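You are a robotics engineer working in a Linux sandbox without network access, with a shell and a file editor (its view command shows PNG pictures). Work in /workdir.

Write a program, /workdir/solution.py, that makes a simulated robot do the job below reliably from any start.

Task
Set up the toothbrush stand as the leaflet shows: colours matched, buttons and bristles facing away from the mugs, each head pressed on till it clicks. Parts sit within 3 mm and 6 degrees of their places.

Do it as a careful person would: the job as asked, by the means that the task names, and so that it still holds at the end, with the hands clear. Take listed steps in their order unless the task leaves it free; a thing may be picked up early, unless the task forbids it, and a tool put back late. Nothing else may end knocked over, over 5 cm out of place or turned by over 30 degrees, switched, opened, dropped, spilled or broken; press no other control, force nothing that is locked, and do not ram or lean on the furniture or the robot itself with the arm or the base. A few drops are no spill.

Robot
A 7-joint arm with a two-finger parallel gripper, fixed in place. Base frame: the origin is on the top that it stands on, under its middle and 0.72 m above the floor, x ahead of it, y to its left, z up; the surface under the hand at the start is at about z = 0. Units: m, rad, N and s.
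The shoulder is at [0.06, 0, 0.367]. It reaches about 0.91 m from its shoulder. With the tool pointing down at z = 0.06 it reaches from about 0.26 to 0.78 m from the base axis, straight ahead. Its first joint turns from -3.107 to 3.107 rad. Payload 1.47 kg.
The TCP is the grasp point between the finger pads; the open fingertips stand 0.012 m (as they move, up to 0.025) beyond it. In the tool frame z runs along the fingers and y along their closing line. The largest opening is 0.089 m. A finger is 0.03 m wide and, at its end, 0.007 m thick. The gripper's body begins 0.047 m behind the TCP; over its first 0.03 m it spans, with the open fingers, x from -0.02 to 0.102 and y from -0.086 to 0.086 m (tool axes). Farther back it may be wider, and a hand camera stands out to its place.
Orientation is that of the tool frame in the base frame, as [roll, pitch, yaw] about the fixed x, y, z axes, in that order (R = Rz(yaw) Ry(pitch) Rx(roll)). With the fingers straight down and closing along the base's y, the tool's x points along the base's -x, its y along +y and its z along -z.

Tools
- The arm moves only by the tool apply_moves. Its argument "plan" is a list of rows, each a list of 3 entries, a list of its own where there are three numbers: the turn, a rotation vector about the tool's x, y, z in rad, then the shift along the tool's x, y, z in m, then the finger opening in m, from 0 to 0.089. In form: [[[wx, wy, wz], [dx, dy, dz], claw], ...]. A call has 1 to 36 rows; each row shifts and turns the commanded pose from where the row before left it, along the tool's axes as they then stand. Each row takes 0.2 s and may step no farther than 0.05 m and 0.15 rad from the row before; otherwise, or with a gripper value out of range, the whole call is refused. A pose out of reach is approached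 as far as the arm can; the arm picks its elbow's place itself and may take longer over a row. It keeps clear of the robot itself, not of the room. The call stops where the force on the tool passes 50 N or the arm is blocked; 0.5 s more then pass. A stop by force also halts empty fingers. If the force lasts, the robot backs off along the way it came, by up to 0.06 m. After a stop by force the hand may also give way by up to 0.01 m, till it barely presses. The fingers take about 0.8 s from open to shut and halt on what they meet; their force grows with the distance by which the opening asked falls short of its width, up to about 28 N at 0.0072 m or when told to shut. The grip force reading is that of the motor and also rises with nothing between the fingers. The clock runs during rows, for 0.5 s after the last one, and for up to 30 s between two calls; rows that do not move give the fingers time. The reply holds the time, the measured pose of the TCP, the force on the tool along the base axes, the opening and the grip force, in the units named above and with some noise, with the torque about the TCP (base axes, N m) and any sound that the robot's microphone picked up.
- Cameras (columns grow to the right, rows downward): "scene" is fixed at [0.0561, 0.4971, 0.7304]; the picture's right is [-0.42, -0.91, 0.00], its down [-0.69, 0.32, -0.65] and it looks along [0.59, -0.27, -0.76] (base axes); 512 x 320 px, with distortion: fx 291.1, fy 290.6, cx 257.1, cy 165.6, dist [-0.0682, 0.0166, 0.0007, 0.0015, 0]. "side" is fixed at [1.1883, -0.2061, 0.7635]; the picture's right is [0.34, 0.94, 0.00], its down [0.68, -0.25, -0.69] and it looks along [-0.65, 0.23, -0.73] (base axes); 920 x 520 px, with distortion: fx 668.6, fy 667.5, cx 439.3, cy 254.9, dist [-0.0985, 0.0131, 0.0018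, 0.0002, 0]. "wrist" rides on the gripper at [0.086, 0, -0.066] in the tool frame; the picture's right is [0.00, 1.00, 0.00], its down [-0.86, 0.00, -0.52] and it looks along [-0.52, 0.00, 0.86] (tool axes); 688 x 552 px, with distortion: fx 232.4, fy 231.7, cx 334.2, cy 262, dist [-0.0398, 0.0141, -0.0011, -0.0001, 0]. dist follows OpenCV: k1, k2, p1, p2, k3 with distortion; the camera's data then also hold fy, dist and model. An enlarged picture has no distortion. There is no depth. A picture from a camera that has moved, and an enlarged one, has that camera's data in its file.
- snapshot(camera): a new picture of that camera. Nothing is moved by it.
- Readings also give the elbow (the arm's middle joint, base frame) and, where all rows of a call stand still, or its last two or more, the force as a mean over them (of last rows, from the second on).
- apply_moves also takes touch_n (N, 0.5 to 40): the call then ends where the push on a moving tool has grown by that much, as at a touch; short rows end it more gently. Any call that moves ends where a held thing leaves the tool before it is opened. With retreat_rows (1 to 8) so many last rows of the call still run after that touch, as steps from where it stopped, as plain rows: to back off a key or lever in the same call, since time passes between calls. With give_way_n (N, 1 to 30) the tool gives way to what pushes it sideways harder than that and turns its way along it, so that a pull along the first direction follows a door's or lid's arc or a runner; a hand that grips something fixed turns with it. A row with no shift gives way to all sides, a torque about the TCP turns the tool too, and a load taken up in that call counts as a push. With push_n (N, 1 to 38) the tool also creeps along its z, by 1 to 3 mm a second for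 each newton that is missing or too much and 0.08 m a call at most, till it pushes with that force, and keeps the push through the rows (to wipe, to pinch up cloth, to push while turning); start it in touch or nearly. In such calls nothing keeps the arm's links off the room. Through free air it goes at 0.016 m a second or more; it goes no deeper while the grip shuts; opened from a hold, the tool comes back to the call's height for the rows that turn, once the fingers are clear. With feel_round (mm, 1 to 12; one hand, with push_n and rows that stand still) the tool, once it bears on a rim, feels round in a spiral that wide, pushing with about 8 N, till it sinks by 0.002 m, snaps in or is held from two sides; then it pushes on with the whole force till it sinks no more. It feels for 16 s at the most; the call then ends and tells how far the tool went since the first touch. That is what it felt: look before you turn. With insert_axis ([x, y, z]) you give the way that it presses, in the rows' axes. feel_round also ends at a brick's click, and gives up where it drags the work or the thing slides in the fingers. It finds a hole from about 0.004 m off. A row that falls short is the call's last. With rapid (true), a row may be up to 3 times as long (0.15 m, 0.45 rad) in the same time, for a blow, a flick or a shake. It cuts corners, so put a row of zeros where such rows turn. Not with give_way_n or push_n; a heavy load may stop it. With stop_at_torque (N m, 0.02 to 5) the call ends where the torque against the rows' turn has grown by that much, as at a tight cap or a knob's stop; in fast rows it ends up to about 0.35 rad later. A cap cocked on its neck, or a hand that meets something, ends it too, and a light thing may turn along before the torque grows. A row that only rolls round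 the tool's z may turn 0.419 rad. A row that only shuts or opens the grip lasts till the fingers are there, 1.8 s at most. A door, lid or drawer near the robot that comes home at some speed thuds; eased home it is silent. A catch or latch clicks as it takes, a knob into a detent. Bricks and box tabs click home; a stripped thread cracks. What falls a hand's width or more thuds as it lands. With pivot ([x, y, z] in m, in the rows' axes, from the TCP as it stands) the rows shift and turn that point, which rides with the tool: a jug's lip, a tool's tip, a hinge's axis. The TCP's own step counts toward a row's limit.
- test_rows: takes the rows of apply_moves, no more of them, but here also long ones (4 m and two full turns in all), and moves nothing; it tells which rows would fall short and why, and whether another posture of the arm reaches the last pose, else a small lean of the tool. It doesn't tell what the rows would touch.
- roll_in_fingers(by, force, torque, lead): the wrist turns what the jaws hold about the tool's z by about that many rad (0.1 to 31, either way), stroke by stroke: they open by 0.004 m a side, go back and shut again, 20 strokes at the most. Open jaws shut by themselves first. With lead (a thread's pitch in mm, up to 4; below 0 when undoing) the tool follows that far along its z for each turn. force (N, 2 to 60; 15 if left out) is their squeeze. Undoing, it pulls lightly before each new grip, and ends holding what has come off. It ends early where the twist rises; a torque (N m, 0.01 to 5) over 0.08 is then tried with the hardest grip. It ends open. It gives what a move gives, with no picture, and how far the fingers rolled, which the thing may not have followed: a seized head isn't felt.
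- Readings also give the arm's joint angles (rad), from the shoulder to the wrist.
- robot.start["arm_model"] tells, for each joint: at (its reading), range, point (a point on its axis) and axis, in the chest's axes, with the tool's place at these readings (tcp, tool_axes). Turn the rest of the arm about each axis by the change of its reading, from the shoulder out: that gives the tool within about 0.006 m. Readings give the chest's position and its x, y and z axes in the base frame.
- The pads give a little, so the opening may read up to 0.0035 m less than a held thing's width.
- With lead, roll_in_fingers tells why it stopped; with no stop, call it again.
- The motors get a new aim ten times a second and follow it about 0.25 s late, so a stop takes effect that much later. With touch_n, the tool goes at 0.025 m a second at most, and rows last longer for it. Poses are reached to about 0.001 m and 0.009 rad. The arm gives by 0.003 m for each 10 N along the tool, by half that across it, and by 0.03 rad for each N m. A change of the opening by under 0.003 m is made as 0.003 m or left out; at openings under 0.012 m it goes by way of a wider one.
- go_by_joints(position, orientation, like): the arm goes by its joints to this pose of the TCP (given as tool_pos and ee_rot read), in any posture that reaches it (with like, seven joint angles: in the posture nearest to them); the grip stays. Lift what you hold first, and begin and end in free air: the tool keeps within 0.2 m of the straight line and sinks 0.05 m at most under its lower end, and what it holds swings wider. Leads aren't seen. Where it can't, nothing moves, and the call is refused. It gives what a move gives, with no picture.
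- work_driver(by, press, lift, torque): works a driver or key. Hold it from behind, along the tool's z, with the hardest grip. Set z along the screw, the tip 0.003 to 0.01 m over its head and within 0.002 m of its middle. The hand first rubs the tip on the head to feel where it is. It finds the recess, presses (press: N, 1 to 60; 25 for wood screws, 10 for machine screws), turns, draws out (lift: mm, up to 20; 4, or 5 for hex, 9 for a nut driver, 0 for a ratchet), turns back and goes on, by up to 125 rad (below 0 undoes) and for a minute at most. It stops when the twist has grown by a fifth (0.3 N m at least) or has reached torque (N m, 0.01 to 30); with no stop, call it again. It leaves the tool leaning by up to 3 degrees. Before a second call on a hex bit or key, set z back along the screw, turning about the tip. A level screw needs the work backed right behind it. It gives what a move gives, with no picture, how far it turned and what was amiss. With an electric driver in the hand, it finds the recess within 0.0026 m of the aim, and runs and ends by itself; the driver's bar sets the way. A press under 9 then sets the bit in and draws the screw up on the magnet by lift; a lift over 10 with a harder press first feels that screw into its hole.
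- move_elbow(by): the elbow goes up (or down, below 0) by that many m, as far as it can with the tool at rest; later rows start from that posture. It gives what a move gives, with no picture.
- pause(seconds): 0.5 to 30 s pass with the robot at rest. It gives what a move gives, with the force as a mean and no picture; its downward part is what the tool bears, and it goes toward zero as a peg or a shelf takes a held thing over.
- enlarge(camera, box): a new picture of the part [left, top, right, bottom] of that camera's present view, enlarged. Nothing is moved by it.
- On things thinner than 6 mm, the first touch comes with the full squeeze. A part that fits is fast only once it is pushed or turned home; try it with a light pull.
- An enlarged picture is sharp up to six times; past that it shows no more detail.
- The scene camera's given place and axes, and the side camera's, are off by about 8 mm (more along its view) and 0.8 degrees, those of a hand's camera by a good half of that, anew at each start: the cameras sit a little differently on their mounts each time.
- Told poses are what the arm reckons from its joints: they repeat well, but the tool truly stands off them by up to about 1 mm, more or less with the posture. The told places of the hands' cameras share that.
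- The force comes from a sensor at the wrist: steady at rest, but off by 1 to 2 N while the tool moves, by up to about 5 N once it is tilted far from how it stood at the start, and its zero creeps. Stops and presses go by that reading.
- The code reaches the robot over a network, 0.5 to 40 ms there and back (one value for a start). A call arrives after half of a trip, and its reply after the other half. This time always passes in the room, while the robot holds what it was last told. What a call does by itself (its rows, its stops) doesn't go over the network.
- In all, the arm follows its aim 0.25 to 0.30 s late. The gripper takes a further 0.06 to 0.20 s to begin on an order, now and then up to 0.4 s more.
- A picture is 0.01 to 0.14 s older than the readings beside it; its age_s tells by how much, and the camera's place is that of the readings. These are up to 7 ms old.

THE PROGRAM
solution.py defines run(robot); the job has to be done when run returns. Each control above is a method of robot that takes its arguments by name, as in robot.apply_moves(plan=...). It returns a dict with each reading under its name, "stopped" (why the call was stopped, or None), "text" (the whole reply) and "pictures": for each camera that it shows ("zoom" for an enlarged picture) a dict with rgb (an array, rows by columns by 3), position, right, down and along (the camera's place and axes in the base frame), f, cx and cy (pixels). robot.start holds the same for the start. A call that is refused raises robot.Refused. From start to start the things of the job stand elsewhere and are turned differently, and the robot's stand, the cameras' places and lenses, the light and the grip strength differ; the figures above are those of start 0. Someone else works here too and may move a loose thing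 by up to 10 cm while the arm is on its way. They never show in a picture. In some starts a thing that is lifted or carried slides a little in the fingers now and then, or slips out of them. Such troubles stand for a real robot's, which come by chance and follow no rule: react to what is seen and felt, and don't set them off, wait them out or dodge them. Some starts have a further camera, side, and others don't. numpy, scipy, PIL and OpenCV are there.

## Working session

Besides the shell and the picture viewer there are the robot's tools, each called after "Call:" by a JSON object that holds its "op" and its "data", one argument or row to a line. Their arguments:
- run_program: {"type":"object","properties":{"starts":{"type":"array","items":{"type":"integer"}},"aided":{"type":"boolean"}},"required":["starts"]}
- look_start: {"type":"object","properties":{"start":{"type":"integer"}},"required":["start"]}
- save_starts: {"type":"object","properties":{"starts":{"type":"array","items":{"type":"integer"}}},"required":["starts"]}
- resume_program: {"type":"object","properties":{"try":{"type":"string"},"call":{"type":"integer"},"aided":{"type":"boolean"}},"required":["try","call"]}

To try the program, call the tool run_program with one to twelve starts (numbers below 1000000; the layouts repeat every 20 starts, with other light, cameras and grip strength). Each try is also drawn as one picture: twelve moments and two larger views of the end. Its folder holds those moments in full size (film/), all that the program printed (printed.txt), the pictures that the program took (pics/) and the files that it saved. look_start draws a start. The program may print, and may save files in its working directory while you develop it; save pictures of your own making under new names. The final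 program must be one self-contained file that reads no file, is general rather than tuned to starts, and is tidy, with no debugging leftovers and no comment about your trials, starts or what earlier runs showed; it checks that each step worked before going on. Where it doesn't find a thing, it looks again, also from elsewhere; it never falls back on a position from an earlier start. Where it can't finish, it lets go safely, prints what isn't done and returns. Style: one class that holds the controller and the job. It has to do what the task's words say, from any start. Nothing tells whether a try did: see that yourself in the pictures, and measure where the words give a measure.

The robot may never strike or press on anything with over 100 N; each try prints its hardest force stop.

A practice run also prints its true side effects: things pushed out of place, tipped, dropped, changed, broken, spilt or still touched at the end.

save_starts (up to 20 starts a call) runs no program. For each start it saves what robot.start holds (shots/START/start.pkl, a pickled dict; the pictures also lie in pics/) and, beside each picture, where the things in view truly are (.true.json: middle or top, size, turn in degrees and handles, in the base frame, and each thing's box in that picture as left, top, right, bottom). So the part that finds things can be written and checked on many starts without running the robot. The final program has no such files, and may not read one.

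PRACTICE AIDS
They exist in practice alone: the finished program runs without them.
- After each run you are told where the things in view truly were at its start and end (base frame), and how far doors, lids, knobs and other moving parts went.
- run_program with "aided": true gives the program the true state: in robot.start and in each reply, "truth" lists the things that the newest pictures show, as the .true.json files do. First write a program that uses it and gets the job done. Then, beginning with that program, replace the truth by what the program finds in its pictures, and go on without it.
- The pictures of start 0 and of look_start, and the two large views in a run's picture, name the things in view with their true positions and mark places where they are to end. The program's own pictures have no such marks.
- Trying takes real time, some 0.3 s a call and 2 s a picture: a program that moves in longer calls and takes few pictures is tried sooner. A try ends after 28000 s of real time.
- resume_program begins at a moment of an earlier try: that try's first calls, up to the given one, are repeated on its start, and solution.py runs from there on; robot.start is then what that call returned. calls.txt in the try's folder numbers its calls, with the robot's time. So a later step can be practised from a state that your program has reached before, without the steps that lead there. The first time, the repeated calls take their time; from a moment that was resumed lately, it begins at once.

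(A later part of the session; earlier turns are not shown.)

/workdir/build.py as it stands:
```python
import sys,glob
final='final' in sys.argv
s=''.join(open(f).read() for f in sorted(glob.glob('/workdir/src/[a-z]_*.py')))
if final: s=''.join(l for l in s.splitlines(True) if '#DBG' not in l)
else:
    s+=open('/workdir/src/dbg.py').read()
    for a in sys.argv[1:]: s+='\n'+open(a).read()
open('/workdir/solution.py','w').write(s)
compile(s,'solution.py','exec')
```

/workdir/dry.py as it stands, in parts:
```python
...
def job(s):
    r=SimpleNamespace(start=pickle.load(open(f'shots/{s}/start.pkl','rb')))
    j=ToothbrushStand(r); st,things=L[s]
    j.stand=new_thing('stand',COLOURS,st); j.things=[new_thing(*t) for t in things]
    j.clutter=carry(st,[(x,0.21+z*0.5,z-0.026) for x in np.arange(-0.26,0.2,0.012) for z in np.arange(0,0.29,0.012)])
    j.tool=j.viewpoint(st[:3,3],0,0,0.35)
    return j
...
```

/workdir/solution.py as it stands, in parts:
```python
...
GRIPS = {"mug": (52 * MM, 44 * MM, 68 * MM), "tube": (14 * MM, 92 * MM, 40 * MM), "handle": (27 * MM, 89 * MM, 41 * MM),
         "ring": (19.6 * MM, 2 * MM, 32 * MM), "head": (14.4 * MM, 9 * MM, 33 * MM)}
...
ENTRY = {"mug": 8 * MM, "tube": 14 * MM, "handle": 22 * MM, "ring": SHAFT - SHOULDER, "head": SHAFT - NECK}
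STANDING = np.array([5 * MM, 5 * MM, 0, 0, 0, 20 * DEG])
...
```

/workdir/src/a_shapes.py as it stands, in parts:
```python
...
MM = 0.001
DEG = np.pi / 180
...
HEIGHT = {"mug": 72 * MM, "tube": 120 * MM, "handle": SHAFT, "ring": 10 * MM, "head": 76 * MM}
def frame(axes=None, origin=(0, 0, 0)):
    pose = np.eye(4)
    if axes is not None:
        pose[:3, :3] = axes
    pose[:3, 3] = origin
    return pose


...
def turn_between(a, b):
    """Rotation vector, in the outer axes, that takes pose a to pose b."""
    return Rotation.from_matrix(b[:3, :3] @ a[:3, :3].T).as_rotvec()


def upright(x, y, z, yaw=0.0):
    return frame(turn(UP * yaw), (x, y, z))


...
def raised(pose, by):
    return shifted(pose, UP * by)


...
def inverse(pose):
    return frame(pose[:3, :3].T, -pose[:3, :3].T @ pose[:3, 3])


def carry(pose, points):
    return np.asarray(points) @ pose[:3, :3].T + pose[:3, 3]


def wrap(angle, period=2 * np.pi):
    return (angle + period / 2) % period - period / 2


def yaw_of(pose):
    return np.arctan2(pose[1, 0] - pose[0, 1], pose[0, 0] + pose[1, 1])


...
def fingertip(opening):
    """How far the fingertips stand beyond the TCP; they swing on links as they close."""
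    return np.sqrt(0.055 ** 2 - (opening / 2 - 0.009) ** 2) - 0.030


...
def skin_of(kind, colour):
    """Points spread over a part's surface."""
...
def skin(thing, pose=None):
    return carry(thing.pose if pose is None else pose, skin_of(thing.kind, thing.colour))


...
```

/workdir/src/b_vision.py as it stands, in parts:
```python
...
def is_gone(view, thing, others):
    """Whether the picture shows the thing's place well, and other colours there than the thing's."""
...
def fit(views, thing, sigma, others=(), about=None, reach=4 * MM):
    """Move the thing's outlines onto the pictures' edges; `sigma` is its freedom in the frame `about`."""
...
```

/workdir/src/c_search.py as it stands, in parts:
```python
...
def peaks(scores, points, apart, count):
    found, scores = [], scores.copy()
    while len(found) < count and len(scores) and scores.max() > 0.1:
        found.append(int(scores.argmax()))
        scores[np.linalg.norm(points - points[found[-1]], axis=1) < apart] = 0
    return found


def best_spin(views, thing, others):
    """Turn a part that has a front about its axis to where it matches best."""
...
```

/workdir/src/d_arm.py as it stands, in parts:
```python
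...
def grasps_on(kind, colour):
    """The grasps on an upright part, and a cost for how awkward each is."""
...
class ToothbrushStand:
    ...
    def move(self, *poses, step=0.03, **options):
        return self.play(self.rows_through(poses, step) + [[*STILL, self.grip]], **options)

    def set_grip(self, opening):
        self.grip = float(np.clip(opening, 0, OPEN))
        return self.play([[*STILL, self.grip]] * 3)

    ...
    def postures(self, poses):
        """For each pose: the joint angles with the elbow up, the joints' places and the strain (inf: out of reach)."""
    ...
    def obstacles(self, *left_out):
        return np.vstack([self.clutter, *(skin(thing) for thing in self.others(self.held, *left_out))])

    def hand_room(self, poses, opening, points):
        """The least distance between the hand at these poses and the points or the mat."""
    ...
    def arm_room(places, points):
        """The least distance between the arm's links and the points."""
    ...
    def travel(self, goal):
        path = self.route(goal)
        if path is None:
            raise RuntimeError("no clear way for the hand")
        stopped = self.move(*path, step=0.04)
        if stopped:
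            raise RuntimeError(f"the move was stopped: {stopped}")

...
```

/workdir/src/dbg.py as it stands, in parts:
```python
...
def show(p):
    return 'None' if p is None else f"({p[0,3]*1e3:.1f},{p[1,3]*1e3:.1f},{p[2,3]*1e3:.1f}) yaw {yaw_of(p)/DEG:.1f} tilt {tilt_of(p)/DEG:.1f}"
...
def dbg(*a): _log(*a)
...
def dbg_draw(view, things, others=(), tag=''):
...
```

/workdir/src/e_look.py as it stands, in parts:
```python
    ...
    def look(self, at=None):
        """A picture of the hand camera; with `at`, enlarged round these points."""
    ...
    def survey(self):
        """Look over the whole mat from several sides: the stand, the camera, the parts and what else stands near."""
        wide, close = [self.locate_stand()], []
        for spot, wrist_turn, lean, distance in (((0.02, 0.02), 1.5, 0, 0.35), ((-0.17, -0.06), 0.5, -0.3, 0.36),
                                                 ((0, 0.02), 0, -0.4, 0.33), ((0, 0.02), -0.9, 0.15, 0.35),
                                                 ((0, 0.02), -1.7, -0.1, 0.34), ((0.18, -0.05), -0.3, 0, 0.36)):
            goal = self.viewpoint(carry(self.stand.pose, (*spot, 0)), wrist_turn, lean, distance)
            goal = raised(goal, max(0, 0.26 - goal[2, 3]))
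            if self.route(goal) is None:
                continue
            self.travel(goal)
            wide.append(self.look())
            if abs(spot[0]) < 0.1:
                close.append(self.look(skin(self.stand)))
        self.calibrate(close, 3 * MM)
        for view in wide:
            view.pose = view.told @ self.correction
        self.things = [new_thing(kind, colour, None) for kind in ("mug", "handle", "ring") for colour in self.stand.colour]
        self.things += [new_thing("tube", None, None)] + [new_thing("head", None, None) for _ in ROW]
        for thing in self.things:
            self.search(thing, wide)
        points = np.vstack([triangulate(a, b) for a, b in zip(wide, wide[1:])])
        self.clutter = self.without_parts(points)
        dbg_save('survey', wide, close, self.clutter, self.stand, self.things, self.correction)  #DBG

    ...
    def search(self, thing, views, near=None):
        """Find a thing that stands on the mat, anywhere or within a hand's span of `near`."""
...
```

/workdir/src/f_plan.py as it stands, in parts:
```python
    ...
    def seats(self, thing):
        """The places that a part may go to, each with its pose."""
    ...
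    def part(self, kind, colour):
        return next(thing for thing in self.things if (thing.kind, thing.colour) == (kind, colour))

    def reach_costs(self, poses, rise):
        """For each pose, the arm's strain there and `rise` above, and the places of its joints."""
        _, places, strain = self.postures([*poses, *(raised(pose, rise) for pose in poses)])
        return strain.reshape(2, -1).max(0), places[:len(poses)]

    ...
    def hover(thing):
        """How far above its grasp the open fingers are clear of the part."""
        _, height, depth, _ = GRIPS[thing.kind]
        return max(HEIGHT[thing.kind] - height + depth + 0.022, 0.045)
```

```bash
cd /workdir; cat > t6.py <<'E'
from dry import *
for s in (18,12,0):
    j=job(s)
    for t in j.things:
        if t.kind!='head' :
            pass
    for kind in ('mug','tube','handle','ring'):
        for t in j.things:
            if t.kind==kind: t.seat,t.pose=list(j.seats(t).items())[0]; t.done=True
    t=j.things[-1]; costs,grasps=grasps_on('head',None)
    st,pl=j.reach_costs(t.pose@grasps,j.hover(t)); pts=j.obstacles(t)
    for k in np.argsort(costs+st)[:14]:
        g=grasps[k]; seats=j.seats(t)
        q,_,s2=j.postures([seats[c]@g for c in seats])
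        print(s,f'l{-np.arcsin(g[2,0]):.1f} h{(np.arctan2(g[1,1],g[0,1])/DEG-90)%360:.0f} c{costs[k]:.1f} st{st[k]:.1f} hand {j.hand_room([t.pose@g],0.033,pts)*1e3:.0f} arm {j.arm_room(pl[k][None],pts)*1e3:.0f}',s2,q[:,5],q[:,4])
E
python3 t6.py
```

```text
18 l-0.5 h0 c1.3 st0.2 hand -9 arm -1 [0.31 0.4  0.4  0.29] [0.25 0.24 0.25 0.3 ] [-0.8  -0.99 -1.12 -1.16]
18 l-0.5 h15 c1.3 st0.3 hand -11 arm -3 [inf inf inf inf] [0.1  0.06 0.07 0.1 ] [-0.47 -0.84 -1.16 -1.31]
18 l-0.5 h345 c1.3 st0.4 hand -5 arm 15 [0.   0.01 0.03 0.03] [0.43 0.42 0.44 0.48] [-0.83 -0.94 -1.   -1.01]
18 l-0.5 h30 c1.2 st0.6 hand -12 arm 5 [inf inf inf inf] [ 0.1   0.   -0.08 -0.08] [ 0.48  0.61  0.63 -1.31]
18 l-0.6 h30 c1.7 st0.2 hand -11 arm -10 [inf inf inf inf] [ 0.01 -0.21 -0.29 -0.35] [ 1.19 -0.68 -0.11  0.29]
18 l0.6 h210 c1.7 st0.2 hand -11 arm -10 [inf inf inf inf] [ 0.01 -0.22 -0.29 -0.35] [ 1.19 -0.55 -0.1   0.27]
18 l-0.6 h345 c1.7 st0.2 hand -12 arm -3 [0.08 0.15 0.18 0.15] [0.43 0.44 0.48 0.54] [-1.1  -1.19 -1.23 -1.2 ]
18 l0.5 h165 c1.3 st0.6 hand -7 arm 15 [0.   0.01 0.03 0.03] [0.43 0.42 0.44 0.48] [-0.83 -0.94 -1.   -1.01]
18 l0.5 h210 c1.2 st0.7 hand -12 arm 5 [inf inf inf inf] [ 0.1   0.   -0.08 -0.08] [ 0.48  0.61  0.64 -1.31]
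18 l0.6 h165 c1.7 st0.2 hand -12 arm -3 [0.08 0.15 0.18 0.15] [0.43 0.44 0.48 0.54] [-1.1  -1.19 -1.23 -1.2 ]
18 l-0.6 h15 c1.7 st0.4 hand -14 arm -16 [inf inf inf inf] [0.01 0.03 0.07 0.13] [-1.18 -1.62 -1.83 -1.84]
18 l0.6 h150 c1.7 st0.5 hand -12 arm 29 [0.02 0.03 0.04 0.03] [0.64 0.64 0.67 0.71] [-0.96 -1.02 -1.03 -1.  ]
18 l-0.6 h330 c1.7 st0.5 hand -12 arm 29 [0.02 0.03 0.04 0.03] [0.64 0.64 0.67 0.71] [-0.96 -1.01 -1.03 -1.  ]
18 l0.5 h195 c1.3 st1.0 hand -11 arm -3 [inf inf inf inf] [0.1  0.06 0.07 0.1 ] [-0.47 -0.84 -1.16 -1.31]
12 l-0.4 h15 c0.9 st0.2 hand -5 arm 16 [0.15 0.21 0.17 0.06] [0.3  0.28 0.3  0.35] [-0.48 -0.63 -0.74 -0.8 ]
12 l-0.4 h30 c0.9 st0.3 hand -9 arm 22 [0.46 0.71 0.75 0.56] [0.22 0.17 0.16 0.2 ] [-0.16 -0.36 -0.59 -0.75]
12 l-0.4 h0 c0.9 st0.2 hand -2 arm 19 [0. 0. 0. 0.] [0.44 0.43 0.45 0.5 ] [-0.6  -0.69 -0.74 -0.76]
12 l-0.5 h30 c1.2 st0.1 hand -12 arm 1 [inf inf inf  1.] [0.06 0.05 0.08 0.15] [-0.44 -0.89 -1.17 -1.25]
12 l0.5 h225 c1.1 st0.2 hand -7 arm 23 [inf inf inf inf] [ 0.09 -0.   -0.1  -0.04] [ 0.64  0.7  -0.16 -1.3 ]
12 l-0.5 h45 c1.1 st0.2 hand -7 arm 23 [inf inf inf inf] [ 0.09 -0.   -0.1  -0.04] [ 0.64  0.7  -0.11 -1.3 ]
12 l-0.5 h0 c1.3 st0.1 hand -9 arm -3 [0.01 0.02 0.02 0.02] [0.39 0.41 0.46 0.52] [-0.87 -0.96 -0.99 -0.97]
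12 l-0.5 h345 c1.3 st0.1 hand -5 arm 14 [0. 0. 0. 0.] [0.58 0.59 0.63 0.69] [-0.81 -0.86 -0.86 -0.83]
12 l0.5 h165 c1.3 st0.2 hand -7 arm 14 [0. 0. 0. 0.] [0.58 0.59 0.63 0.69] [-0.81 -0.86 -0.86 -0.83]
12 l-0.5 h15 c1.3 st0.2 hand -11 arm -9 [0.49 0.45 0.33 0.15] [0.21 0.23 0.27 0.34] [-0.84 -1.02 -1.11 -1.11]
12 l-0.4 h45 c0.8 st0.7 hand -8 arm 36 [0.39 0.84  inf  inf] [0.23 0.15 0.08 0.07] [ 0.28  0.21 -0.01 -0.38]
12 l-0.4 h345 c0.9 st0.6 hand 3 arm 29 [0. 0. 0. 0.] [0.59 0.58 0.6  0.64] [-0.61 -0.66 -0.69 -0.68]
12 l0.4 h225 c0.8 st0.7 hand -8 arm 36 [1.06  inf  inf  inf] [0.23 0.15 0.08 0.07] [ 0.28  0.21 -0.02 -0.38]
12 l0.4 h165 c0.9 st0.7 hand -6 arm 29 [0. 0. 0. 0.] [0.59 0.58 0.6  0.64] [-0.61 -0.66 -0.69 -0.68]
0 l-0.3 h30 c0.6 st0.1 hand -7 arm 44 [0.07 0.22 0.32 0.27] [0.34 0.28 0.25 0.26] [-0.02 -0.1  -0.22 -0.34]
0 l-0.3 h15 c0.6 st0.0 hand -1 arm 40 [0.02 0.08 0.1  0.05] [0.38 0.33 0.32 0.35] [-0.24 -0.33 -0.43 -0.5 ]
0 l-0.3 h0 c0.7 st0.1 hand 6 arm 42 [0. 0. 0. 0.] [0.46 0.43 0.43 0.46] [-0.37 -0.45 -0.51 -0.55]
0 l-0.3 h45 c0.5 st0.3 hand -7 arm 52 [0.03 0.19 0.38 0.45] [0.37 0.29 0.24 0.22] [ 0.2   0.17  0.09 -0.06]
0 l-0.3 h345 c0.6 st0.1 hand 11 arm 49 [0. 0. 0. 0.] [0.56 0.54 0.54 0.57] [-0.43 -0.49 -0.52 -0.53]
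0 l-0.4 h45 c0.8 st0.0 hand -8 arm 39 [0.44 0.9   inf  inf] [0.22 0.14 0.07 0.05] [ 0.41  0.4   0.24 -0.15]
0 l0.4 h225 c0.8 st0.0 hand -8 arm 39 [0.72 1.35  inf  inf] [0.22 0.14 0.07 0.05] [ 0.41  0.4   0.24 -0.15]
0 l0.3 h225 c0.5 st0.3 hand -7 arm 52 [0.67 1.09  inf  inf] [0.37 0.29 0.24 0.22] [ 0.2   0.17  0.09 -0.06]
0 l-0.4 h30 c0.9 st0.0 hand -9 arm 24 [0.69  inf  inf 0.84] [0.17 0.11 0.1  0.15] [-0.04 -0.25 -0.52 -0.71]
0 l-0.4 h345 c0.9 st0.0 hand 3 arm 32 [0. 0. 0. 0.] [0.52 0.52 0.54 0.59] [-0.65 -0.71 -0.73 -0.72]
0 l-0.4 h15 c0.9 st0.0 hand -5 arm 16 [0.36 0.45 0.37 0.17] [0.24 0.22 0.24 0.29] [-0.46 -0.63 -0.77 -0.82]
0 l-0.4 h0 c0.9 st0.0 hand -2 arm 19 [0.03 0.04 0.01 0.  ] [0.37 0.36 0.39 0.45] [-0.62 -0.73 -0.79 -0.79]
0 l-0.4 h330 c0.9 st0.1 hand 4 arm 41 [0. 0. 0. 0.] [0.67 0.67 0.68 0.72] [-0.61 -0.65 -0.65 -0.63]
0 l0.4 h150 c0.9 st0.1 hand -8 arm 41 [0. 0. 0. 0.] [0.68 0.67 0.68 0.72] [-0.61 -0.65 -0.65 -0.63]
```

```bash
cd /workdir; cat >> src/f_plan.py <<'E'
    def choose(self, todo):
        """The next move among these parts: the one that is cheap and leaves the others cheap."""
        def outlook(plan):
            thing, before = plan.thing, (plan.thing.pose, plan.thing.seat)
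            thing.pose, thing.seat = self.seats(thing)[plan.seat] @ upright(0, 0, 0, plan.spin), plan.seat
            rest = [self.plan(other, self.seats(other)) for other in todo if other is not thing]
            thing.pose, thing.seat = before
            return 1.2 * plan.cost + sum(later.cost if later else 12 for later in rest)

        plans = [self.plan(thing, {seat: pose}) for thing in todo for seat, pose in self.seats(thing).items()]
        plans = [plan for plan in plans if plan]
        return min(plans, key=outlook, default=None)

    def free_spots(self, thing):
        """A few roomy places on the mat, in easy reach, where the part could stand facing the right way."""
        feet = self.floor[(abs(np.linalg.norm((self.floor - self.pivots[0])[:, :2], axis=1) - 0.55) < 0.17)]
        points = self.obstacles(thing)
        room = cKDTree(points[:, :2]).query(feet[:, :2])[0]
        scores = (room > 0.035) * (1 + np.minimum(room, 0.07) - 0.1 * np.linalg.norm(feet - thing.pose[:3, 3], axis=1))
        return {k: upright(*feet[k], yaw_of(self.stand.pose)) for k in peaks(scores, feet, 0.05, 4)}

E
cat > src/g_job.py <<'E'
    # Handling

    def check_round(self, *left_out):
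        """Look whether the loose parts in view are still in their places, and find those that are not."""
        view = self.look()
        for thing in self.others(self.stand, self.held, *left_out):
            if not thing.done and is_gone(view, thing, self.others(thing)):
                dbg('GONE', thing.name, show(thing.pose))  #DBG
                self.search(thing, [view], near=thing.pose[:3, 3])
        return view

    def sight(self, thing, sigma, part=(0, 1), reach=4 * MM):
        """Fit a part to an enlarged picture of it, or of the stretch `part` of its height."""
        points = skin_of(thing.kind, thing.colour)
        share = points[:, 2] / HEIGHT[thing.kind]
        view = self.look(carry(thing.pose, points[(share >= part[0]) & (share <= part[1])] * [1.3, 1.3, 1]))
        return view

    def pick(self, plan):
        thing, grasp = plan.thing, plan.grasp
        width, _, _, wide = GRIPS[thing.kind]
        self.grip = wide
        self.travel(raised(thing.pose @ grasp, self.hover(thing)))
        self.check_round()
        others = self.others(thing)
        view = self.sight(thing, STANDING)
        spin = yaw_of(thing.pose)
        best_spin([view], thing, others)
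        score = fit([view], thing, STANDING, others)
        if thing.kind in ("mug", "ring"):
            thing.pose = thing.pose @ upright(0, 0, 0, spin - yaw_of(thing.pose))
        elif thing.kind == "tube" and abs(wrap(spin - yaw_of(thing.pose))) > np.pi / 2:
            thing.pose = thing.pose @ upright(0, 0, 0, np.pi)
        dbg('hover', thing.name, round(score, 2), show(thing.pose)); dbg_draw(view, [thing], others, 'hover')  #DBG
        self.move(raised(thing.pose @ grasp, self.hover(thing)), raised(thing.pose @ grasp, 8 * MM), step=0.012)
        self.move(thing.pose @ grasp, step=4 * MM)
        view = self.sight(thing, STANDING)
        before = thing.pose
        score = fit([view], thing, STANDING * 0.3, others)
        dbg('low', thing.name, round(score, 2), show(thing.pose), 'tool', show(inverse(thing.pose) @ self.tool @ inverse(grasp))); dbg_draw(view, [thing], others, 'low')  #DBG
        self.set_grip(0)
        self.held, self.in_hand = thing, inverse(self.tool) @ thing.pose
        self.move(raised(self.tool, 0.025), step=6 * MM)
        self.see_load()

    def see_load(self):
        """Measure how the held part sits in the fingers."""
        thing = self.held
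        thing.pose = self.tool @ self.in_hand
        view = self.sight(thing, None)
        thing.pose = view.tool @ self.in_hand
        about = view.tool @ frame(None, (0, 0, fingertip(self.opening) - GRIPS[thing.kind][2]))
        sigma = np.array([3 * MM, 0.7 * MM, 2 * MM, DEG, 3 * DEG, 0 if thing.kind in ("mug", "ring") else 6 * DEG])
        score = fit([view], thing, sigma, self.others(thing), about)
        dbg('load', thing.name, round(score, 2), show(thing.pose), 'change', dbg_diff(inverse(view.tool) @ thing.pose, self.in_hand)); dbg_draw(view, [thing], self.others(thing), 'load')  #DBG
        self.in_hand = inverse(view.tool) @ thing.pose
        return view

    def see_seat(self, thing, seat):
        if thing.kind in ("ring", "head"):
            target, sigma = self.part("handle", seat), SEATED
            view = self.look(skin(target)[skin_of("handle", seat)[:, 2] > 0.06])
        else:
            target, sigma = self.stand, STEADY
            points = skin(target)
            view = self.look(points[np.linalg.norm(points - self.seats(thing)[seat][:3, 3], axis=1) < 0.11])
        before = target.pose
        score = fit([view], target, sigma, self.others(target), reach=2.5 * MM)
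        dbg('seat', target.name, round(score, 2), show(target.pose), 'change', dbg_diff(target.pose, before)); dbg_draw(view, [target], self.others(target), 'seat')  #DBG

    def put(self, plan):
        thing, entry = plan.thing, ENTRY[plan.thing.kind]

        def goal():
            return self.seats(thing)[plan.seat] @ upright(0, 0, 0, plan.spin) @ inverse(self.in_hand)

        self.travel(raised(goal(), entry + 0.02))
        self.move(raised(goal(), entry + 5 * MM), step=5 * MM)
        self.see_load()
        self.see_seat(thing, plan.seat)
        self.move(raised(goal(), entry + 3 * MM), step=2 * MM)
        dbg('aim', dbg_diff(self.tool, raised(goal(), entry + 3 * MM)))  #DBG
        self.move(raised(goal(), -3 * MM), step=MM, touch_n=4)
        dbg('down', dbg_diff(self.tool, goal()))  #DBG
        if thing.kind == "head":
            for force in (10, 20, 30):
                self.move(raised(goal(), -8 * MM), step=MM, touch_n=force)
                dbg('press', force, dbg_diff(self.tool, goal()))  #DBG
                if "click" in self.reply["text"]:
                    break
        self.see_load()
        self.set_grip(self.opening + 10 * MM)
        thing.pose, thing.seat, self.held = self.tool @ self.in_hand, plan.seat, None
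        self.move(raised(self.tool, self.hover(thing)), step=0.01)
        view = self.sight(thing, None)
        thing.pose = self.seats(thing)[plan.seat] @ upright(0, 0, 0, plan.spin)
        want = thing.pose
        score = fit([view], thing, SEATED * [1, 1, 2, 1, 1, 1], self.others(thing))
        dbg('placed', thing.name, round(score, 2), show(thing.pose), dbg_diff(thing.pose, want)); dbg_draw(view, [thing], self.others(thing), 'placed')  #DBG
        thing.done = True

    def run(self):
        self.survey()
        for kind in ("mug", "tube", "handle", "ring", "head"):
            while todo := [thing for thing in self.things if thing.kind == kind and not thing.done and thing.pose is not None]:
                if kind == "handle":
                    for thing in todo:
                        thing.pose = thing.pose @ upright(0, 0, 0, yaw_of(self.stand.pose) - yaw_of(thing.pose))
                plan = self.choose(todo)
                dbg('PLAN', plan.thing.name, plan.seat, round(plan.cost, 1), dbg_grasp(plan.grasp))  #DBG
                self.pick(plan)
                self.put(plan)
E
cat >> src/dbg.py <<'E'
def dbg_diff(a, b):
    return f"d{((a[:3,3]-b[:3,3])*1e3).round(1).tolist()} r{(turn_between(b, a)/DEG).round(1).tolist()}"
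def dbg_grasp(g):
    return f"lean {-np.arcsin(g[2,0]):.1f} heading {(np.arctan2(g[1,1],g[0,1])/DEG-90)%360:.0f}"
E
sed -i 's/self.calibrate(close, 3 \* MM)/self.calibrate(close, 0.02 * MM)/' src/e_look.py
python3 build.py
```

```text
(no output)
```

Call:
{"op": "run_program", "data": {
  "starts": [0]
}}

```text
start 0: the program ran to its end; ended at 623 s after 356 calls; force stops 0; side effects: none; picture: runs/008_start0/film.png
truly, at the start (base frame, m): blue tooth mug middle [0.651, -0.332, 0.044], turned 136.0 degrees; blue toothbrush handle middle [0.279, 0.039, 0.084], turned 140.0 degrees; blue marker ring middle [0.605, -0.025, 0.013], turned 52.0 degrees; pink tooth mug middle [0.587, -0.268, 0.044], turned 136.0 degrees; pink toothbrush handle middle [0.223, 0.096, 0.084], turned 152.0 degrees; pink marker ring middle [0.751, -0.205, 0.013], turned 86.0 degrees; green tooth mug middle [0.718, -0.283, 0.044], turned 10.0 degrees; green toothbrush handle middle [0.339, 0.099, 0.084], turned 149.0 degrees; green marker ring middle [0.57, 0.013, 0.013], turned -138.0 degrees; yellow tooth mug middle [0.654, -0.201, 0.044], turned 133.0 degrees; yellow toothbrush handle middle [0.283, 0.156, 0.084], turned 118.0 degrees; yellow marker ring middle [0.595, 0.113, 0.013], turned -14.0 degrees; stand-up toothpaste middle [0.563, 0.171, 0.068], turned -18.0 degrees; brush head middle [0.8, -0.175, 0.046], turned 156.0 degrees; brush head middle [0.758, -0.133, 0.046], turned 121.0 degrees; brush head middle [0.715, -0.09, 0.046], turned 149.0 degrees
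truly, at the end (base frame, m): blue tooth mug middle [0.55, -0.177, 0.062], turned 146.0 degrees; blue toothbrush handle middle [0.596, -0.132, 0.102], turned 137.0 degrees; blue marker ring middle [0.596, -0.131, 0.153], turned 39.0 degrees; pink tooth mug middle [0.5, -0.128, 0.062], turned -175.0 degrees; pink toothbrush handle middle [0.546, -0.083, 0.102], turned 135.0 degrees; pink marker ring middle [0.546, -0.083, 0.153], turned 100.0 degrees; green tooth mug middle [0.451, -0.08, 0.062], turned 123.0 degrees; green toothbrush handle middle [0.497, -0.033, 0.102], turned 136.0 degrees; green marker ring middle [0.497, -0.033, 0.153], turned -142.0 degrees; yellow tooth mug middle [0.401, -0.029, 0.062], turned 177.0 degrees; yellow toothbrush handle middle [0.448, 0.016, 0.102], turned -103.0 degrees; yellow marker ring middle [0.448, 0.016, 0.153], turned -20.0 degrees; stand-up toothpaste middle [0.366, 0.017, 0.086], turned -39.0 degrees; brush head middle [0.597, -0.13, 0.196], turned 135.0 degrees; brush head middle [0.553, 0.039, 0.014], turned -88.0 degrees; brush head middle [0.478, -0.053, 0.032], turned -150.0 degrees
```

```bash
cd /workdir; grep -v "  \. \|  > " runs/008_start0/log.txt | cut -c1-190 | tail -n +19
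```

```text
[28|c19] PLAN blue mug blue 0.0 lean -0.0 heading 75
[55|c22] hover blue mug 1.0 (649.2,-333.3,8.0) yaw 5.8 tilt 0.0
[58|c25] low blue mug 0.95 (649.1,-333.0,8.0) yaw 5.3 tilt 0.0 tool (0.6,-0.3,0.4) yaw 0.5 tilt 0.5
[62|c28] load blue mug 0.75 (648.9,-332.6,31.8) yaw 5.2 tilt 0.3 change d[0.5, -0.6, 0.8] r[0.4, -0.1, 0.0]
[68|c31] load blue mug 0.61 (549.0,-177.5,39.5) yaw 15.1 tilt 0.2 change d[-0.1, -0.0, 0.0] r[-0.0, -0.1, 0.0]
[68|c32] seat stand 0.94 (520.4,-58.3,25.6) yaw 135.2 tilt 0.0 change d[-0.4, -0.1, -0.4] r[0.0, -0.0, -0.0]
[69|c33] aim d[0.3, 0.5, -0.3] r[-0.0, 0.1, 0.2]
[73|c34] down d[0.1, -0.3, -0.1] r[-0.0, -0.0, 0.2]
[73|c35] load blue mug 0.51 (548.3,-177.7,25.4) yaw 15.3 tilt 0.1 change d[-0.3, -0.0, 0.2] r[-0.0, 0.0, 0.0]
[76|c38] placed blue mug 0.67 (548.6,-177.7,25.4) yaw 16.1 tilt 0.2 d[-0.5, 0.7, -0.2] r[-0.1, -0.1, 0.9]
[76|c38] PLAN pink mug pink 0.0 lean -0.0 heading 60
[81|c41] hover pink mug 1.0 (585.1,-269.4,8.0) yaw -2.1 tilt 0.0
[84|c44] low pink mug 0.97 (585.5,-269.0,8.0) yaw -4.1 tilt 0.0 tool (-0.9,-0.6,0.6) yaw 2.3 tilt 0.3
[87|c47] load pink mug 0.75 (584.5,-268.1,31.7) yaw -4.2 tilt 0.2 change d[0.6, 0.2, 0.8] r[0.1, -0.1, -0.0]
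[93|c50] load pink mug 0.61 (498.1,-128.3,38.9) yaw 45.1 tilt 0.2 change d[-0.2, -0.1, 0.2] r[0.1, 0.2, -0.0]
[93|c51] seat stand 0.97 (520.4,-58.1,25.5) yaw 135.2 tilt 0.0 change d[-0.0, 0.2, -0.1] r[0.0, 0.0, 0.0]
[94|c52] aim d[-0.2, -0.3, 0.0] r[0.2, -0.2, 0.0]
[98|c53] down d[0.4, -0.3, -0.4] r[0.2, -0.2, -0.1]
[98|c54] load pink mug 0.64 (498.6,-128.2,25.4) yaw 45.1 tilt 0.1 change d[0.0, 0.0, 0.0] r[-0.0, 0.2, 0.0]
[101|c57] placed pink mug 0.8 (498.9,-128.6,25.7) yaw 44.7 tilt 0.4 d[-0.5, 0.2, 0.2] r[-0.3, -0.3, -0.5]
[101|c57] PLAN yellow mug yellow 0.1 lean 0.1 heading 90
[106|c60] hover yellow mug 0.95 (652.9,-202.2,8.0) yaw -0.6 tilt 0.0
[109|c63] low yellow mug 0.9 (652.9,-202.0,8.0) yaw 1.7 tilt 0.0 tool (-0.1,-0.5,0.3) yaw -2.3 tilt 0.1
[112|c66] load yellow mug 0.7 (651.6,-202.2,31.7) yaw 1.6 tilt 0.4 change d[0.9, 0.3, 0.7] r[0.2, 0.4, 0.0]
[119|c69] load yellow mug 0.57 (398.2,-29.6,38.2) yaw 45.2 tilt 0.2 change d[-0.1, 0.0, 0.1] r[0.0, 0.3, -0.0]
[119|c70] seat stand 0.88 (521.1,-57.6,25.6) yaw 135.3 tilt 0.0 change d[0.7, 0.4, 0.1] r[0.0, 0.0, 0.1]
[120|c71] aim d[0.4, -0.3, -0.3] r[0.1, -0.1, -0.4]
[124|c72] down d[0.4, -0.0, -0.5] r[0.1, -0.1, -0.3]
[124|c73] load yellow mug 0.55 (400.2,-29.6,25.6) yaw 44.9 tilt 0.6 change d[0.5, -0.1, -0.1] r[0.1, 0.6, -0.0]
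[127|c76] placed yellow mug 0.82 (400.5,-29.8,25.7) yaw 46.4 tilt 0.4 d[-0.2, 0.2, 0.1] r[-0.1, -0.4, 1.1]
[127|c76] PLAN green mug green 0.2 lean -0.1 heading 180
[133|c79] hover green mug 0.95 (717.5,-283.9,8.0) yaw -7.0 tilt 0.0
[136|c82] low green mug 0.82 (717.8,-284.3,8.0) yaw -8.0 tilt 0.0 tool (-0.3,1.1,-0.5) yaw 1.2 tilt 0.3
[140|c85] load green mug 0.85 (716.7,-283.4,32.3) yaw -8.1 tilt 0.1 change d[1.2, -0.6, 0.7] r[0.2, 0.1, 0.0]
[147|c88] load green mug 0.62 (450.8,-80.8,38.3) yaw 105.2 tilt 0.1 change d[-0.1, -0.0, 0.3] r[0.0, 0.4, 0.0]
[147|c89] seat stand 0.9 (521.3,-57.4,25.5) yaw 135.2 tilt 0.1 change d[0.2, 0.2, -0.1] r[0.0, 0.1, -0.1]
[148|c90] aim d[0.5, 0.1, 0.4] r[0.2, -0.1, 0.0]
[152|c91] down d[0.1, 0.4, -0.3] r[-0.4, 0.1, 0.1]
[152|c92] load green mug 0.53 (450.4,-79.5,25.4) yaw 105.1 tilt 0.2 change d[0.4, 0.1, 0.0] r[-0.1, 0.5, 0.0]
[155|c95] placed green mug 0.65 (450.0,-79.7,25.6) yaw 104.4 tilt 0.0 d[-0.6, -0.8, 0.0] r[-0.1, -0.1, -0.8]
[155|c95] PLAN tube cup 0.1 lean -0.0 heading 0
[161|c98] hover tube 0.77 (562.6,170.4,8.0) yaw 160.0 tilt 0.0
[165|c101] low tube 0.8 (562.7,170.0,8.0) yaw 162.5 tilt 0.0 tool (0.5,0.2,0.1) yaw -2.5 tilt 0.3
[168|c104] load tube 0.41 (561.7,169.0,32.1) yaw 161.5 tilt 1.1 change d[0.9, 1.4, 1.1] r[-0.8, -0.7, 0.9]
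[174|c107] load tube 0.35 (363.1,15.3,45.9) yaw 126.5 tilt 1.6 change d[1.0, 1.3, -0.7] r[-0.9, 1.5, 8.6]
[174|c108] seat stand 0.55 (521.1,-57.6,25.6) yaw 135.2 tilt 0.1 change d[-0.2, -0.1, 0.1] r[0.0, 0.0, 0.0]
[176|c109] aim d[-0.3, 0.2, -0.1] r[-0.1, -0.2, -0.3]
[180|c110] down d[0.8, 0.0, 0.0] r[-0.1, -0.2, -0.3]
[180|c111] load tube 0.42 (363.6,14.9,25.3) yaw 134.4 tilt 1.0 change d[0.7, 1.5, 0.6] r[-0.7, 0.5, 0.5]
[184|c114] placed tube 0.29 (364.9,16.6,26.0) yaw 141.5 tilt 0.0 d[0.3, 0.5, 0.0] r[-0.0, -0.1, 6.3]
[184|c114] PLAN green handle green 0.1 lean 0.1 heading 90
[190|c117] hover green handle 0.97 (339.0,98.5,8.0) yaw 148.9 tilt 0.0
[194|c120] low green handle 0.78 (338.7,99.0,8.0) yaw 148.6 tilt 0.0 tool (-0.1,0.6,-0.2) yaw 0.6 tilt 0.2
[198|c123] load green handle 0.79 (339.6,98.6,32.9) yaw 146.4 tilt 0.9 change d[1.4, 0.5, 0.7] r[-0.5, 0.1, 2.1]
[203|c126] load green handle 0.77 (495.4,-33.5,53.6) yaw 134.5 tilt 0.3 change d[0.1, 0.1, -0.2] r[-0.1, -0.0, 0.7]
[203|c127] seat stand 0.88 (521.2,-58.0,25.6) yaw 135.2 tilt 0.1 change d[0.1, -0.5, 0.0] r[0.0, 0.0, -0.0]
[204|c128] aim d[0.1, -0.0, 0.4] r[0.1, 0.4, -0.2]
[211|c129] down d[0.5, 0.1, -0.3] r[0.1, 0.2, -0.2]
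[211|c130] load green handle 0.78 (496.1,-33.8,24.7) yaw 136.0 tilt 0.8 change d[1.0, 0.5, 0.6] r[-0.3, 1.0, -1.1]
[215|c133] placed green handle 0.86 (495.1,-33.4,25.2) yaw 139.0 tilt 0.2 d[-1.2, -0.0, -0.5] r[0.1, -0.0, 3.8]
[215|c133] PLAN yellow handle yellow 0.1 lean 0.1 heading 120
[220|c136] hover yellow handle 0.91 (282.5,155.6,8.0) yaw -6.8 tilt 0.0
[228|c139] low yellow handle 0.43 (281.7,155.3,8.0) yaw -6.7 tilt 0.0 tool (1.0,-0.8,-0.0) yaw -0.2 tilt 0.5
[231|c142] load yellow handle 0.44 (280.7,156.2,32.7) yaw -7.3 tilt 0.8 change d[1.4, -0.5, 0.4] r[-0.4, 0.1, 0.5]
[239|c145] load yellow handle 0.46 (446.2,15.4,53.6) yaw 136.8 tilt 0.2 change d[0.2, 0.0, -0.4] r[-0.3, -0.1, -1.6]
[239|c146] seat stand 0.82 (521.3,-57.6,25.4) yaw 135.1 tilt 0.1 change d[0.1, 0.5, -0.2] r[0.0, 0.0, -0.1]
[240|c147] aim d[0.4, -0.2, 0.1] r[-0.1, -0.2, -0.0]
[246|c148] down d[0.1, 0.3, 0.2] r[-0.1, -0.2, -0.0]
[246|c149] load yellow handle 0.44 (447.3,16.4,27.2) yaw 134.8 tilt 0.2 change d[1.0, 0.3, -1.1] r[-0.1, 0.2, 0.3]
[250|c152] placed yellow handle 0.46 (446.0,16.0,25.2) yaw 139.4 tilt 0.2 d[-0.9, -0.5, -0.4] r[0.0, 0.1, 4.2]
[250|c152] PLAN blue handle blue 0.2 lean 0.2 heading 80
[254|c155] hover blue handle 0.81 (278.5,38.5,8.0) yaw 139.5 tilt 0.0
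[258|c158] low blue handle 0.86 (279.0,38.7,8.0) yaw 140.3 tilt 0.0 tool (-0.2,0.8,-0.4) yaw -0.8 tilt 0.2
[262|c161] load blue handle 0.82 (279.0,38.8,32.8) yaw 136.7 tilt 0.6 change d[1.5, 0.2, 0.4] r[0.2, 0.2, 3.6]
[271|c164] load blue handle 0.77 (594.3,-132.5,52.9) yaw 135.3 tilt 0.3 change d[-0.0, 0.0, 0.2] r[-0.0, 0.1, -0.1]
[271|c165] seat stand 0.87 (520.9,-58.2,25.8) yaw 135.2 tilt 0.1 change d[-0.4, -0.6, 0.4] r[-0.0, -0.0, 0.1]
[272|c166] aim d[0.0, 0.2, -0.1] r[0.1, 0.1, -0.2]
[278|c167] down d[0.6, 0.1, -0.7] r[0.1, 0.1, 0.2]
[278|c168] load blue handle 0.79 (595.2,-132.4,25.4) yaw 135.9 tilt 0.2 change d[0.6, 0.4, -0.2] r[-0.3, 0.3, -0.5]
[283|c171] placed blue handle 0.81 (594.2,-132.0,25.1) yaw 138.6 tilt 0.2 d[-1.2, 0.2, -0.5] r[0.1, -0.1, 3.4]
[283|c171] PLAN pink handle pink 0.7 lean 0.3 heading 40
[289|c174] hover pink handle 0.81 (222.1,94.8,8.0) yaw 151.2 tilt 0.0
[293|c177] low pink handle 0.78 (222.2,95.4,8.0) yaw 151.2 tilt 0.0 tool (0.1,-0.0,0.1) yaw 0.1 tilt 0.1
[297|c180] load pink handle 0.77 (222.1,95.6,33.4) yaw 151.3 tilt 0.4 change d[1.6, -0.3, -0.2] r[0.4, 0.1, -0.3]
[306|c183] load pink handle 0.76 (544.6,-82.9,52.9) yaw 135.0 tilt 0.0 change d[-0.1, -0.0, 0.3] r[-0.0, 0.0, -0.1]
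[306|c184] seat stand 0.95 (521.1,-58.3,25.5) yaw 135.2 tilt 0.1 change d[0.2, -0.1, -0.3] r[-0.0, -0.0, -0.0]
[307|c185] aim d[-0.2, 0.1, 0.2] r[-0.2, 0.4, -0.1]
[314|c186] down d[0.1, 0.1, -0.5] r[0.1, -0.2, 0.4]
[314|c187] load pink handle 0.74 (546.0,-83.2,25.4) yaw 135.2 tilt 0.6 change d[0.8, 0.1, -0.4] r[0.0, 0.6, 0.3]
[318|c190] placed pink handle 0.82 (545.6,-83.1,25.2) yaw 134.9 tilt 0.2 d[-0.3, -0.2, -0.3] r[0.0, -0.3, -0.2]
[318|c190] PLAN yellow ring yellow 0.3 lean -0.0 heading 285
[331|c193] hover yellow ring 1.0 (594.7,113.9,8.0) yaw -6.4 tilt 0.0
[334|c196] low yellow ring 1.0 (594.9,114.2,8.0) yaw -5.5 tilt 0.0 tool (0.3,-0.5,0.2) yaw -1.1 tilt 0.2
[338|c199] load yellow ring 0.91 (594.7,113.5,32.8) yaw -5.6 tilt 0.6 change d[0.5, 0.5, 0.5] r[0.2, -0.4, 0.0]
[344|c202] load yellow ring 0.91 (446.2,14.7,181.7) yaw -14.9 tilt 0.3 change d[0.0, -0.0, 0.0] r[-0.1, 0.2, -0.0]
[344|c203] seat yellow handle 0.31 (445.8,15.6,25.0) yaw 132.3 tilt 0.3 change d[-0.2, -0.4, -0.2] r[-0.1, 0.1, -7.0]
[345|c204] aim d[0.4, -0.0, 0.1] r[-0.0, -0.0, -0.1]
[351|c205] down d[0.3, 0.4, 10.8] r[-0.0, -0.0, -0.1]
[351|c206] load yellow ring 0.93 (445.8,15.0,157.9) yaw -14.9 tilt 0.3 change d[0.0, -0.0, 0.0] r[-0.0, 0.3, 0.0]
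[354|c209] placed yellow ring 1.0 (446.0,16.1,148.0) yaw -15.1 tilt 0.4 d[-0.4, 0.6, 1.0] r[-0.4, -0.1, -0.3]
[354|c209] PLAN green ring green 0.3 lean -0.0 heading 255
[363|c212] hover green ring 1.0 (569.6,13.4,8.0) yaw -0.1 tilt 0.0
[366|c215] low green ring 1.0 (569.7,13.9,8.0) yaw -2.1 tilt 0.0 tool (0.2,-0.5,-0.3) yaw 2.1 tilt 0.2
[369|c218] load green ring 0.88 (569.8,12.9,32.7) yaw -2.1 tilt 0.5 change d[0.3, 0.7, 0.7] r[0.1, -0.3, 0.0]
[376|c221] load green ring 0.85 (494.3,-34.9,181.1) yaw 0.5 tilt 0.5 change d[-0.2, 0.0, 0.1] r[-0.0, -0.4, 0.0]
[376|c222] seat green handle 0.7 (495.1,-33.3,24.8) yaw 139.2 tilt 0.3 change d[-0.0, 0.1, -0.4] r[0.1, 0.2, 0.2]
[377|c223] aim d[-0.3, 0.4, -0.1] r[-0.4, 0.0, -0.1]
[382|c224] down d[-0.0, 0.9, 11.0] r[0.1, -0.2, -0.1]
[382|c225] load green ring 0.85 (494.9,-33.8,158.1) yaw -0.0 tilt 0.9 change d[0.2, -0.0, -0.2] r[0.1, 0.6, 0.0]
[386|c228] placed green ring 0.9 (496.0,-33.7,147.5) yaw 0.8 tilt 0.5 d[0.4, 0.1, 0.7] r[0.0, 0.2, 0.6]
[386|c228] PLAN blue ring blue 0.4 lean -0.0 heading 285
[392|c231] hover blue ring 1.0 (604.8,-24.9,8.0) yaw -0.9 tilt 0.0
[395|c234] low blue ring 0.95 (604.6,-24.1,8.0) yaw 2.3 tilt 0.0 tool (1.0,-0.7,0.6) yaw -2.8 tilt 0.0
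[399|c237] load blue ring 0.72 (603.4,-20.4,37.1) yaw 2.2 tilt 5.6 change d[4.6, 0.4, -4.0] r[-0.2, 5.8, 0.0]
[405|c240] load blue ring 0.75 (594.5,-137.6,178.6) yaw -14.8 tilt 4.3 change d[-3.9, 0.7, 3.7] r[0.1, -4.6, 0.0]
[405|c241] seat blue handle 0.79 (594.4,-132.0,24.7) yaw 138.9 tilt 0.3 change d[0.1, -0.0, -0.4] r[-0.0, 0.2, 0.3]
[406|c242] aim d[0.1, 0.7, -1.0] r[-0.2, 0.1, 0.2]
[412|c243] down d[0.9, 0.2, 11.3] r[-0.1, 0.1, 0.0]
[412|c244] load blue ring 0.71 (594.9,-133.9,157.9) yaw -14.9 tilt 1.1 change d[-0.6, 0.0, 0.5] r[0.0, -0.9, -0.0]
[415|c247] placed blue ring 1.0 (595.2,-131.5,147.6) yaw -14.0 tilt 0.8 d[0.3, 0.9, 0.9] r[-0.5, 0.5, 0.8]
[415|c247] PLAN pink ring pink 0.5 lean -0.2 heading 195
[419|c250] hover pink ring 1.0 (750.3,-205.1,8.0) yaw -2.0 tilt 0.0
[423|c253] low pink ring 1.0 (750.8,-205.0,8.0) yaw -2.4 tilt 0.0 tool (-0.4,0.1,-0.2) yaw 0.8 tilt 0.3
[426|c256] load pink ring 0.69 (750.2,-205.3,32.2) yaw -2.5 tilt 0.2 change d[1.1, 0.0, 0.8] r[-0.1, -0.0, 0.0]
[433|c259] load pink ring 0.73 (543.0,-84.1,181.2) yaw 0.1 tilt 0.4 change d[-0.0, -0.0, -0.0] r[0.0, -0.3, 0.0]
[433|c260] seat pink handle 0.52 (545.3,-83.3,25.1) yaw 135.1 tilt 0.2 change d[-0.3, -0.1, -0.0] r[0.1, 0.1, 0.2]
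[434|c261] aim d[-0.2, 0.8, -0.3] r[-0.4, -0.0, -0.1]
[440|c262] down d[0.6, 0.5, 10.7] r[0.0, -0.5, -0.0]
[440|c263] load pink ring 0.8 (544.0,-83.4,157.9) yaw 0.1 tilt 0.9 change d[-0.0, 0.0, 0.0] r[0.1, 0.5, 0.0]
[443|c266] placed pink ring 0.96 (545.8,-83.9,147.5) yaw 3.4 tilt 0.4 d[0.8, -0.4, 0.3] r[-0.2, -0.2, 3.2]
[443|c266] PLAN head yellow 0.2 lean -0.1 heading 45
[456|c269] hover head 0.6 (756.1,-134.6,8.0) yaw 120.4 tilt 0.0
[460|c272] low head 0.83 (756.4,-135.0,8.0) yaw 118.5 tilt 0.0 tool (0.5,0.2,0.4) yaw 2.3 tilt 0.1
[463|c275] load head 0.76 (756.7,-135.1,31.7) yaw 120.4 tilt 0.7 change d[1.3, -0.1, 1.1] r[0.9, 0.5, -2.0]
[473|c278] load head 0.61 (445.0,15.1,181.5) yaw 134.1 tilt 0.4 change d[0.2, -0.0, -0.2] r[-0.1, -0.0, 1.1]
[473|c279] seat yellow handle 0.26 (445.7,15.9,24.9) yaw 132.5 tilt 0.1 change d[-0.1, 0.3, -0.1] r[0.0, -0.3, 0.2]
[474|c280] aim d[-0.3, 0.3, 0.3] r[0.1, -0.4, 0.0]
[476|c281] down d[0.4, 0.2, 19.7] r[0.1, -0.4, 0.0]
[478|c282] press 10 d[1.5, -0.5, 19.8] r[0.3, -0.1, -0.1]
[481|c283] press 20 d[5.6, 0.5, 19.4] r[0.0, -1.1, 0.1]
[488|c284] press 30 d[7.3, 0.1, 5.9] r[0.2, -1.3, 0.1]
[488|c285] load head 0.21 (450.7,15.0,163.9) yaw 136.7 tilt 0.8 change d[-0.9, 1.1, -1.2] r[0.4, -1.8, -1.5]
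[492|c288] placed head 0.22 (445.3,14.0,157.0) yaw 122.1 tilt 2.1 d[-0.3, -1.8, 0.1] r[-2.0, -0.7, -13.1]
[492|c288] PLAN head green 0.1 lean -0.0 heading 120
[502|c291] hover head 0.72 (713.5,-91.6,8.0) yaw 147.7 tilt 0.0
[506|c294] low head 0.85 (713.8,-90.9,8.0) yaw 148.3 tilt 0.0 tool (-0.8,0.7,0.4) yaw -0.5 tilt 0.2
[510|c297] load head 0.68 (713.3,-90.8,33.0) yaw 148.5 tilt 0.2 change d[1.4, 0.5, 0.4] r[0.1, 0.2, -0.3]
[517|c300] load head 0.53 (496.8,-29.8,189.6) yaw 123.9 tilt 8.4 change d[5.7, 0.7, -8.7] r[-3.5, -7.8, 11.3]
[517|c301] seat green handle 0.68 (495.3,-33.7,24.7) yaw 138.0 tilt 0.4 change d[0.2, -0.4, -0.1] r[0.1, -0.0, -1.2]
[520|c302] aim d[2.6, -0.0, 6.4] r[0.1, -0.3, -0.2]
[521|c303] down d[3.8, -0.0, 28.7] r[0.1, -0.4, -0.2]
[523|c304] press 10 d[4.4, -0.3, 28.4] r[0.2, -0.8, -0.2]
[531|c305] press 20 d[4.4, -1.1, 7.6] r[-0.2, -0.5, -0.3]
[535|c306] press 30 d[5.7, -2.5, 3.6] r[0.0, -0.6, -0.1]
[535|c307] load head 0.26 (501.8,-37.5,161.4) yaw 135.9 tilt 1.0 change d[1.0, 0.7, -1.1] r[-0.3, -0.8, -1.0]
[540|c310] placed head 0.14 (493.8,-33.9,156.3) yaw 118.0 tilt 2.3 d[-2.0, 0.6, -0.4] r[-2.6, -0.0, -17.2]
[540|c310] PLAN head pink 0.1 lean -0.1 heading 90
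[546|c313] hover head 0.91 (671.3,-49.6,8.0) yaw 117.3 tilt 0.0
[550|c316] low head 0.85 (671.9,-49.3,8.0) yaw 117.5 tilt 0.0 tool (-0.6,0.5,0.2) yaw -0.3 tilt 0.3
[553|c319] load head 0.62 (672.8,-49.9,33.1) yaw 125.3 tilt 1.4 change d[2.0, 0.7, 0.1] r[2.0, -0.4, -7.7]
[560|c322] load head 0.52 (547.9,-80.7,190.8) yaw 134.9 tilt 5.8 change d[6.2, -0.2, -8.5] r[0.7, -5.7, 0.2]
[560|c323] seat pink handle 0.61 (545.2,-83.3,25.1) yaw 135.5 tilt 0.2 change d[-0.1, -0.0, -0.1] r[0.1, 0.2, 0.4]
[562|c324] aim d[3.1, -0.8, 7.4] r[-0.1, -0.8, 0.0]
[564|c325] down d[2.5, -0.3, 29.9] r[0.1, -0.6, 0.0]
[566|c326] press 10 d[2.0, 0.0, 29.9] r[0.1, -0.3, 0.1]
[576|c328] press 20 d[-1.6, 1.3, -7.1] r[-0.2, 0.3, 0.1]
[577|c329] press 30 d[0.7, -0.1, -7.4] r[-0.2, 0.4, -0.0]
[577|c330] load head 0.23 (542.1,-86.0,149.8) yaw 134.6 tilt 2.7 change d[-2.2, 0.0, -0.7] r[-0.8, -2.2, 0.3]
[581|c333] placed head 0.13 (546.8,-85.0,157.6) yaw 120.4 tilt 12.2 d[1.5, -1.2, 0.5] r[10.3, 6.2, -14.7]
[581|c333] PLAN head blue 1.2 lean -0.2 heading 15
[588|c336] hover head 0.71 (798.2,-177.1,8.0) yaw 155.2 tilt 0.0
[592|c339] low head 0.86 (798.6,-177.4,8.0) yaw 156.2 tilt 0.0 tool (0.1,-0.9,0.7) yaw -1.0 tilt 0.1
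[596|c342] load head 0.66 (798.1,-175.6,32.6) yaw 153.0 tilt 4.7 change d[1.8, -1.3, 0.5] r[3.9, 0.8, 4.0]
[602|c345] load head 0.61 (593.3,-132.2,181.2) yaw 136.0 tilt 0.6 change d[0.1, -0.1, -0.2] r[0.3, -0.1, -0.8]
[602|c346] seat blue handle 0.56 (593.8,-132.0,24.8) yaw 138.1 tilt 0.1 change d[-0.5, -0.0, 0.1] r[-0.2, -0.3, -0.8]
[604|c347] aim d[-0.3, -0.1, 0.2] r[0.1, -0.1, 0.1]
[606|c348] down d[0.6, -0.0, 20.1] r[0.1, -0.1, 0.1]
[608|c349] press 10 d[0.6, -0.2, 19.1] r[0.2, -0.3, 0.1]
[614|c350] press 20 d[3.7, -0.1, 5.7] r[0.0, -0.7, -0.0]
[618|c351] press 30 d[4.0, -0.5, -1.0] r[-0.0, -0.8, -0.0]
[618|c352] load head 0.6 (596.3,-132.0,157.6) yaw 134.9 tilt 0.1 change d[0.4, 0.2, -2.0] r[-0.3, -0.5, 0.0]
[623|c355] placed head 0.66 (594.8,-132.1,157.6) yaw 135.3 tilt 0.4 d[1.2, -0.1, 0.7] r[-0.2, -0.3, 0.2]
```

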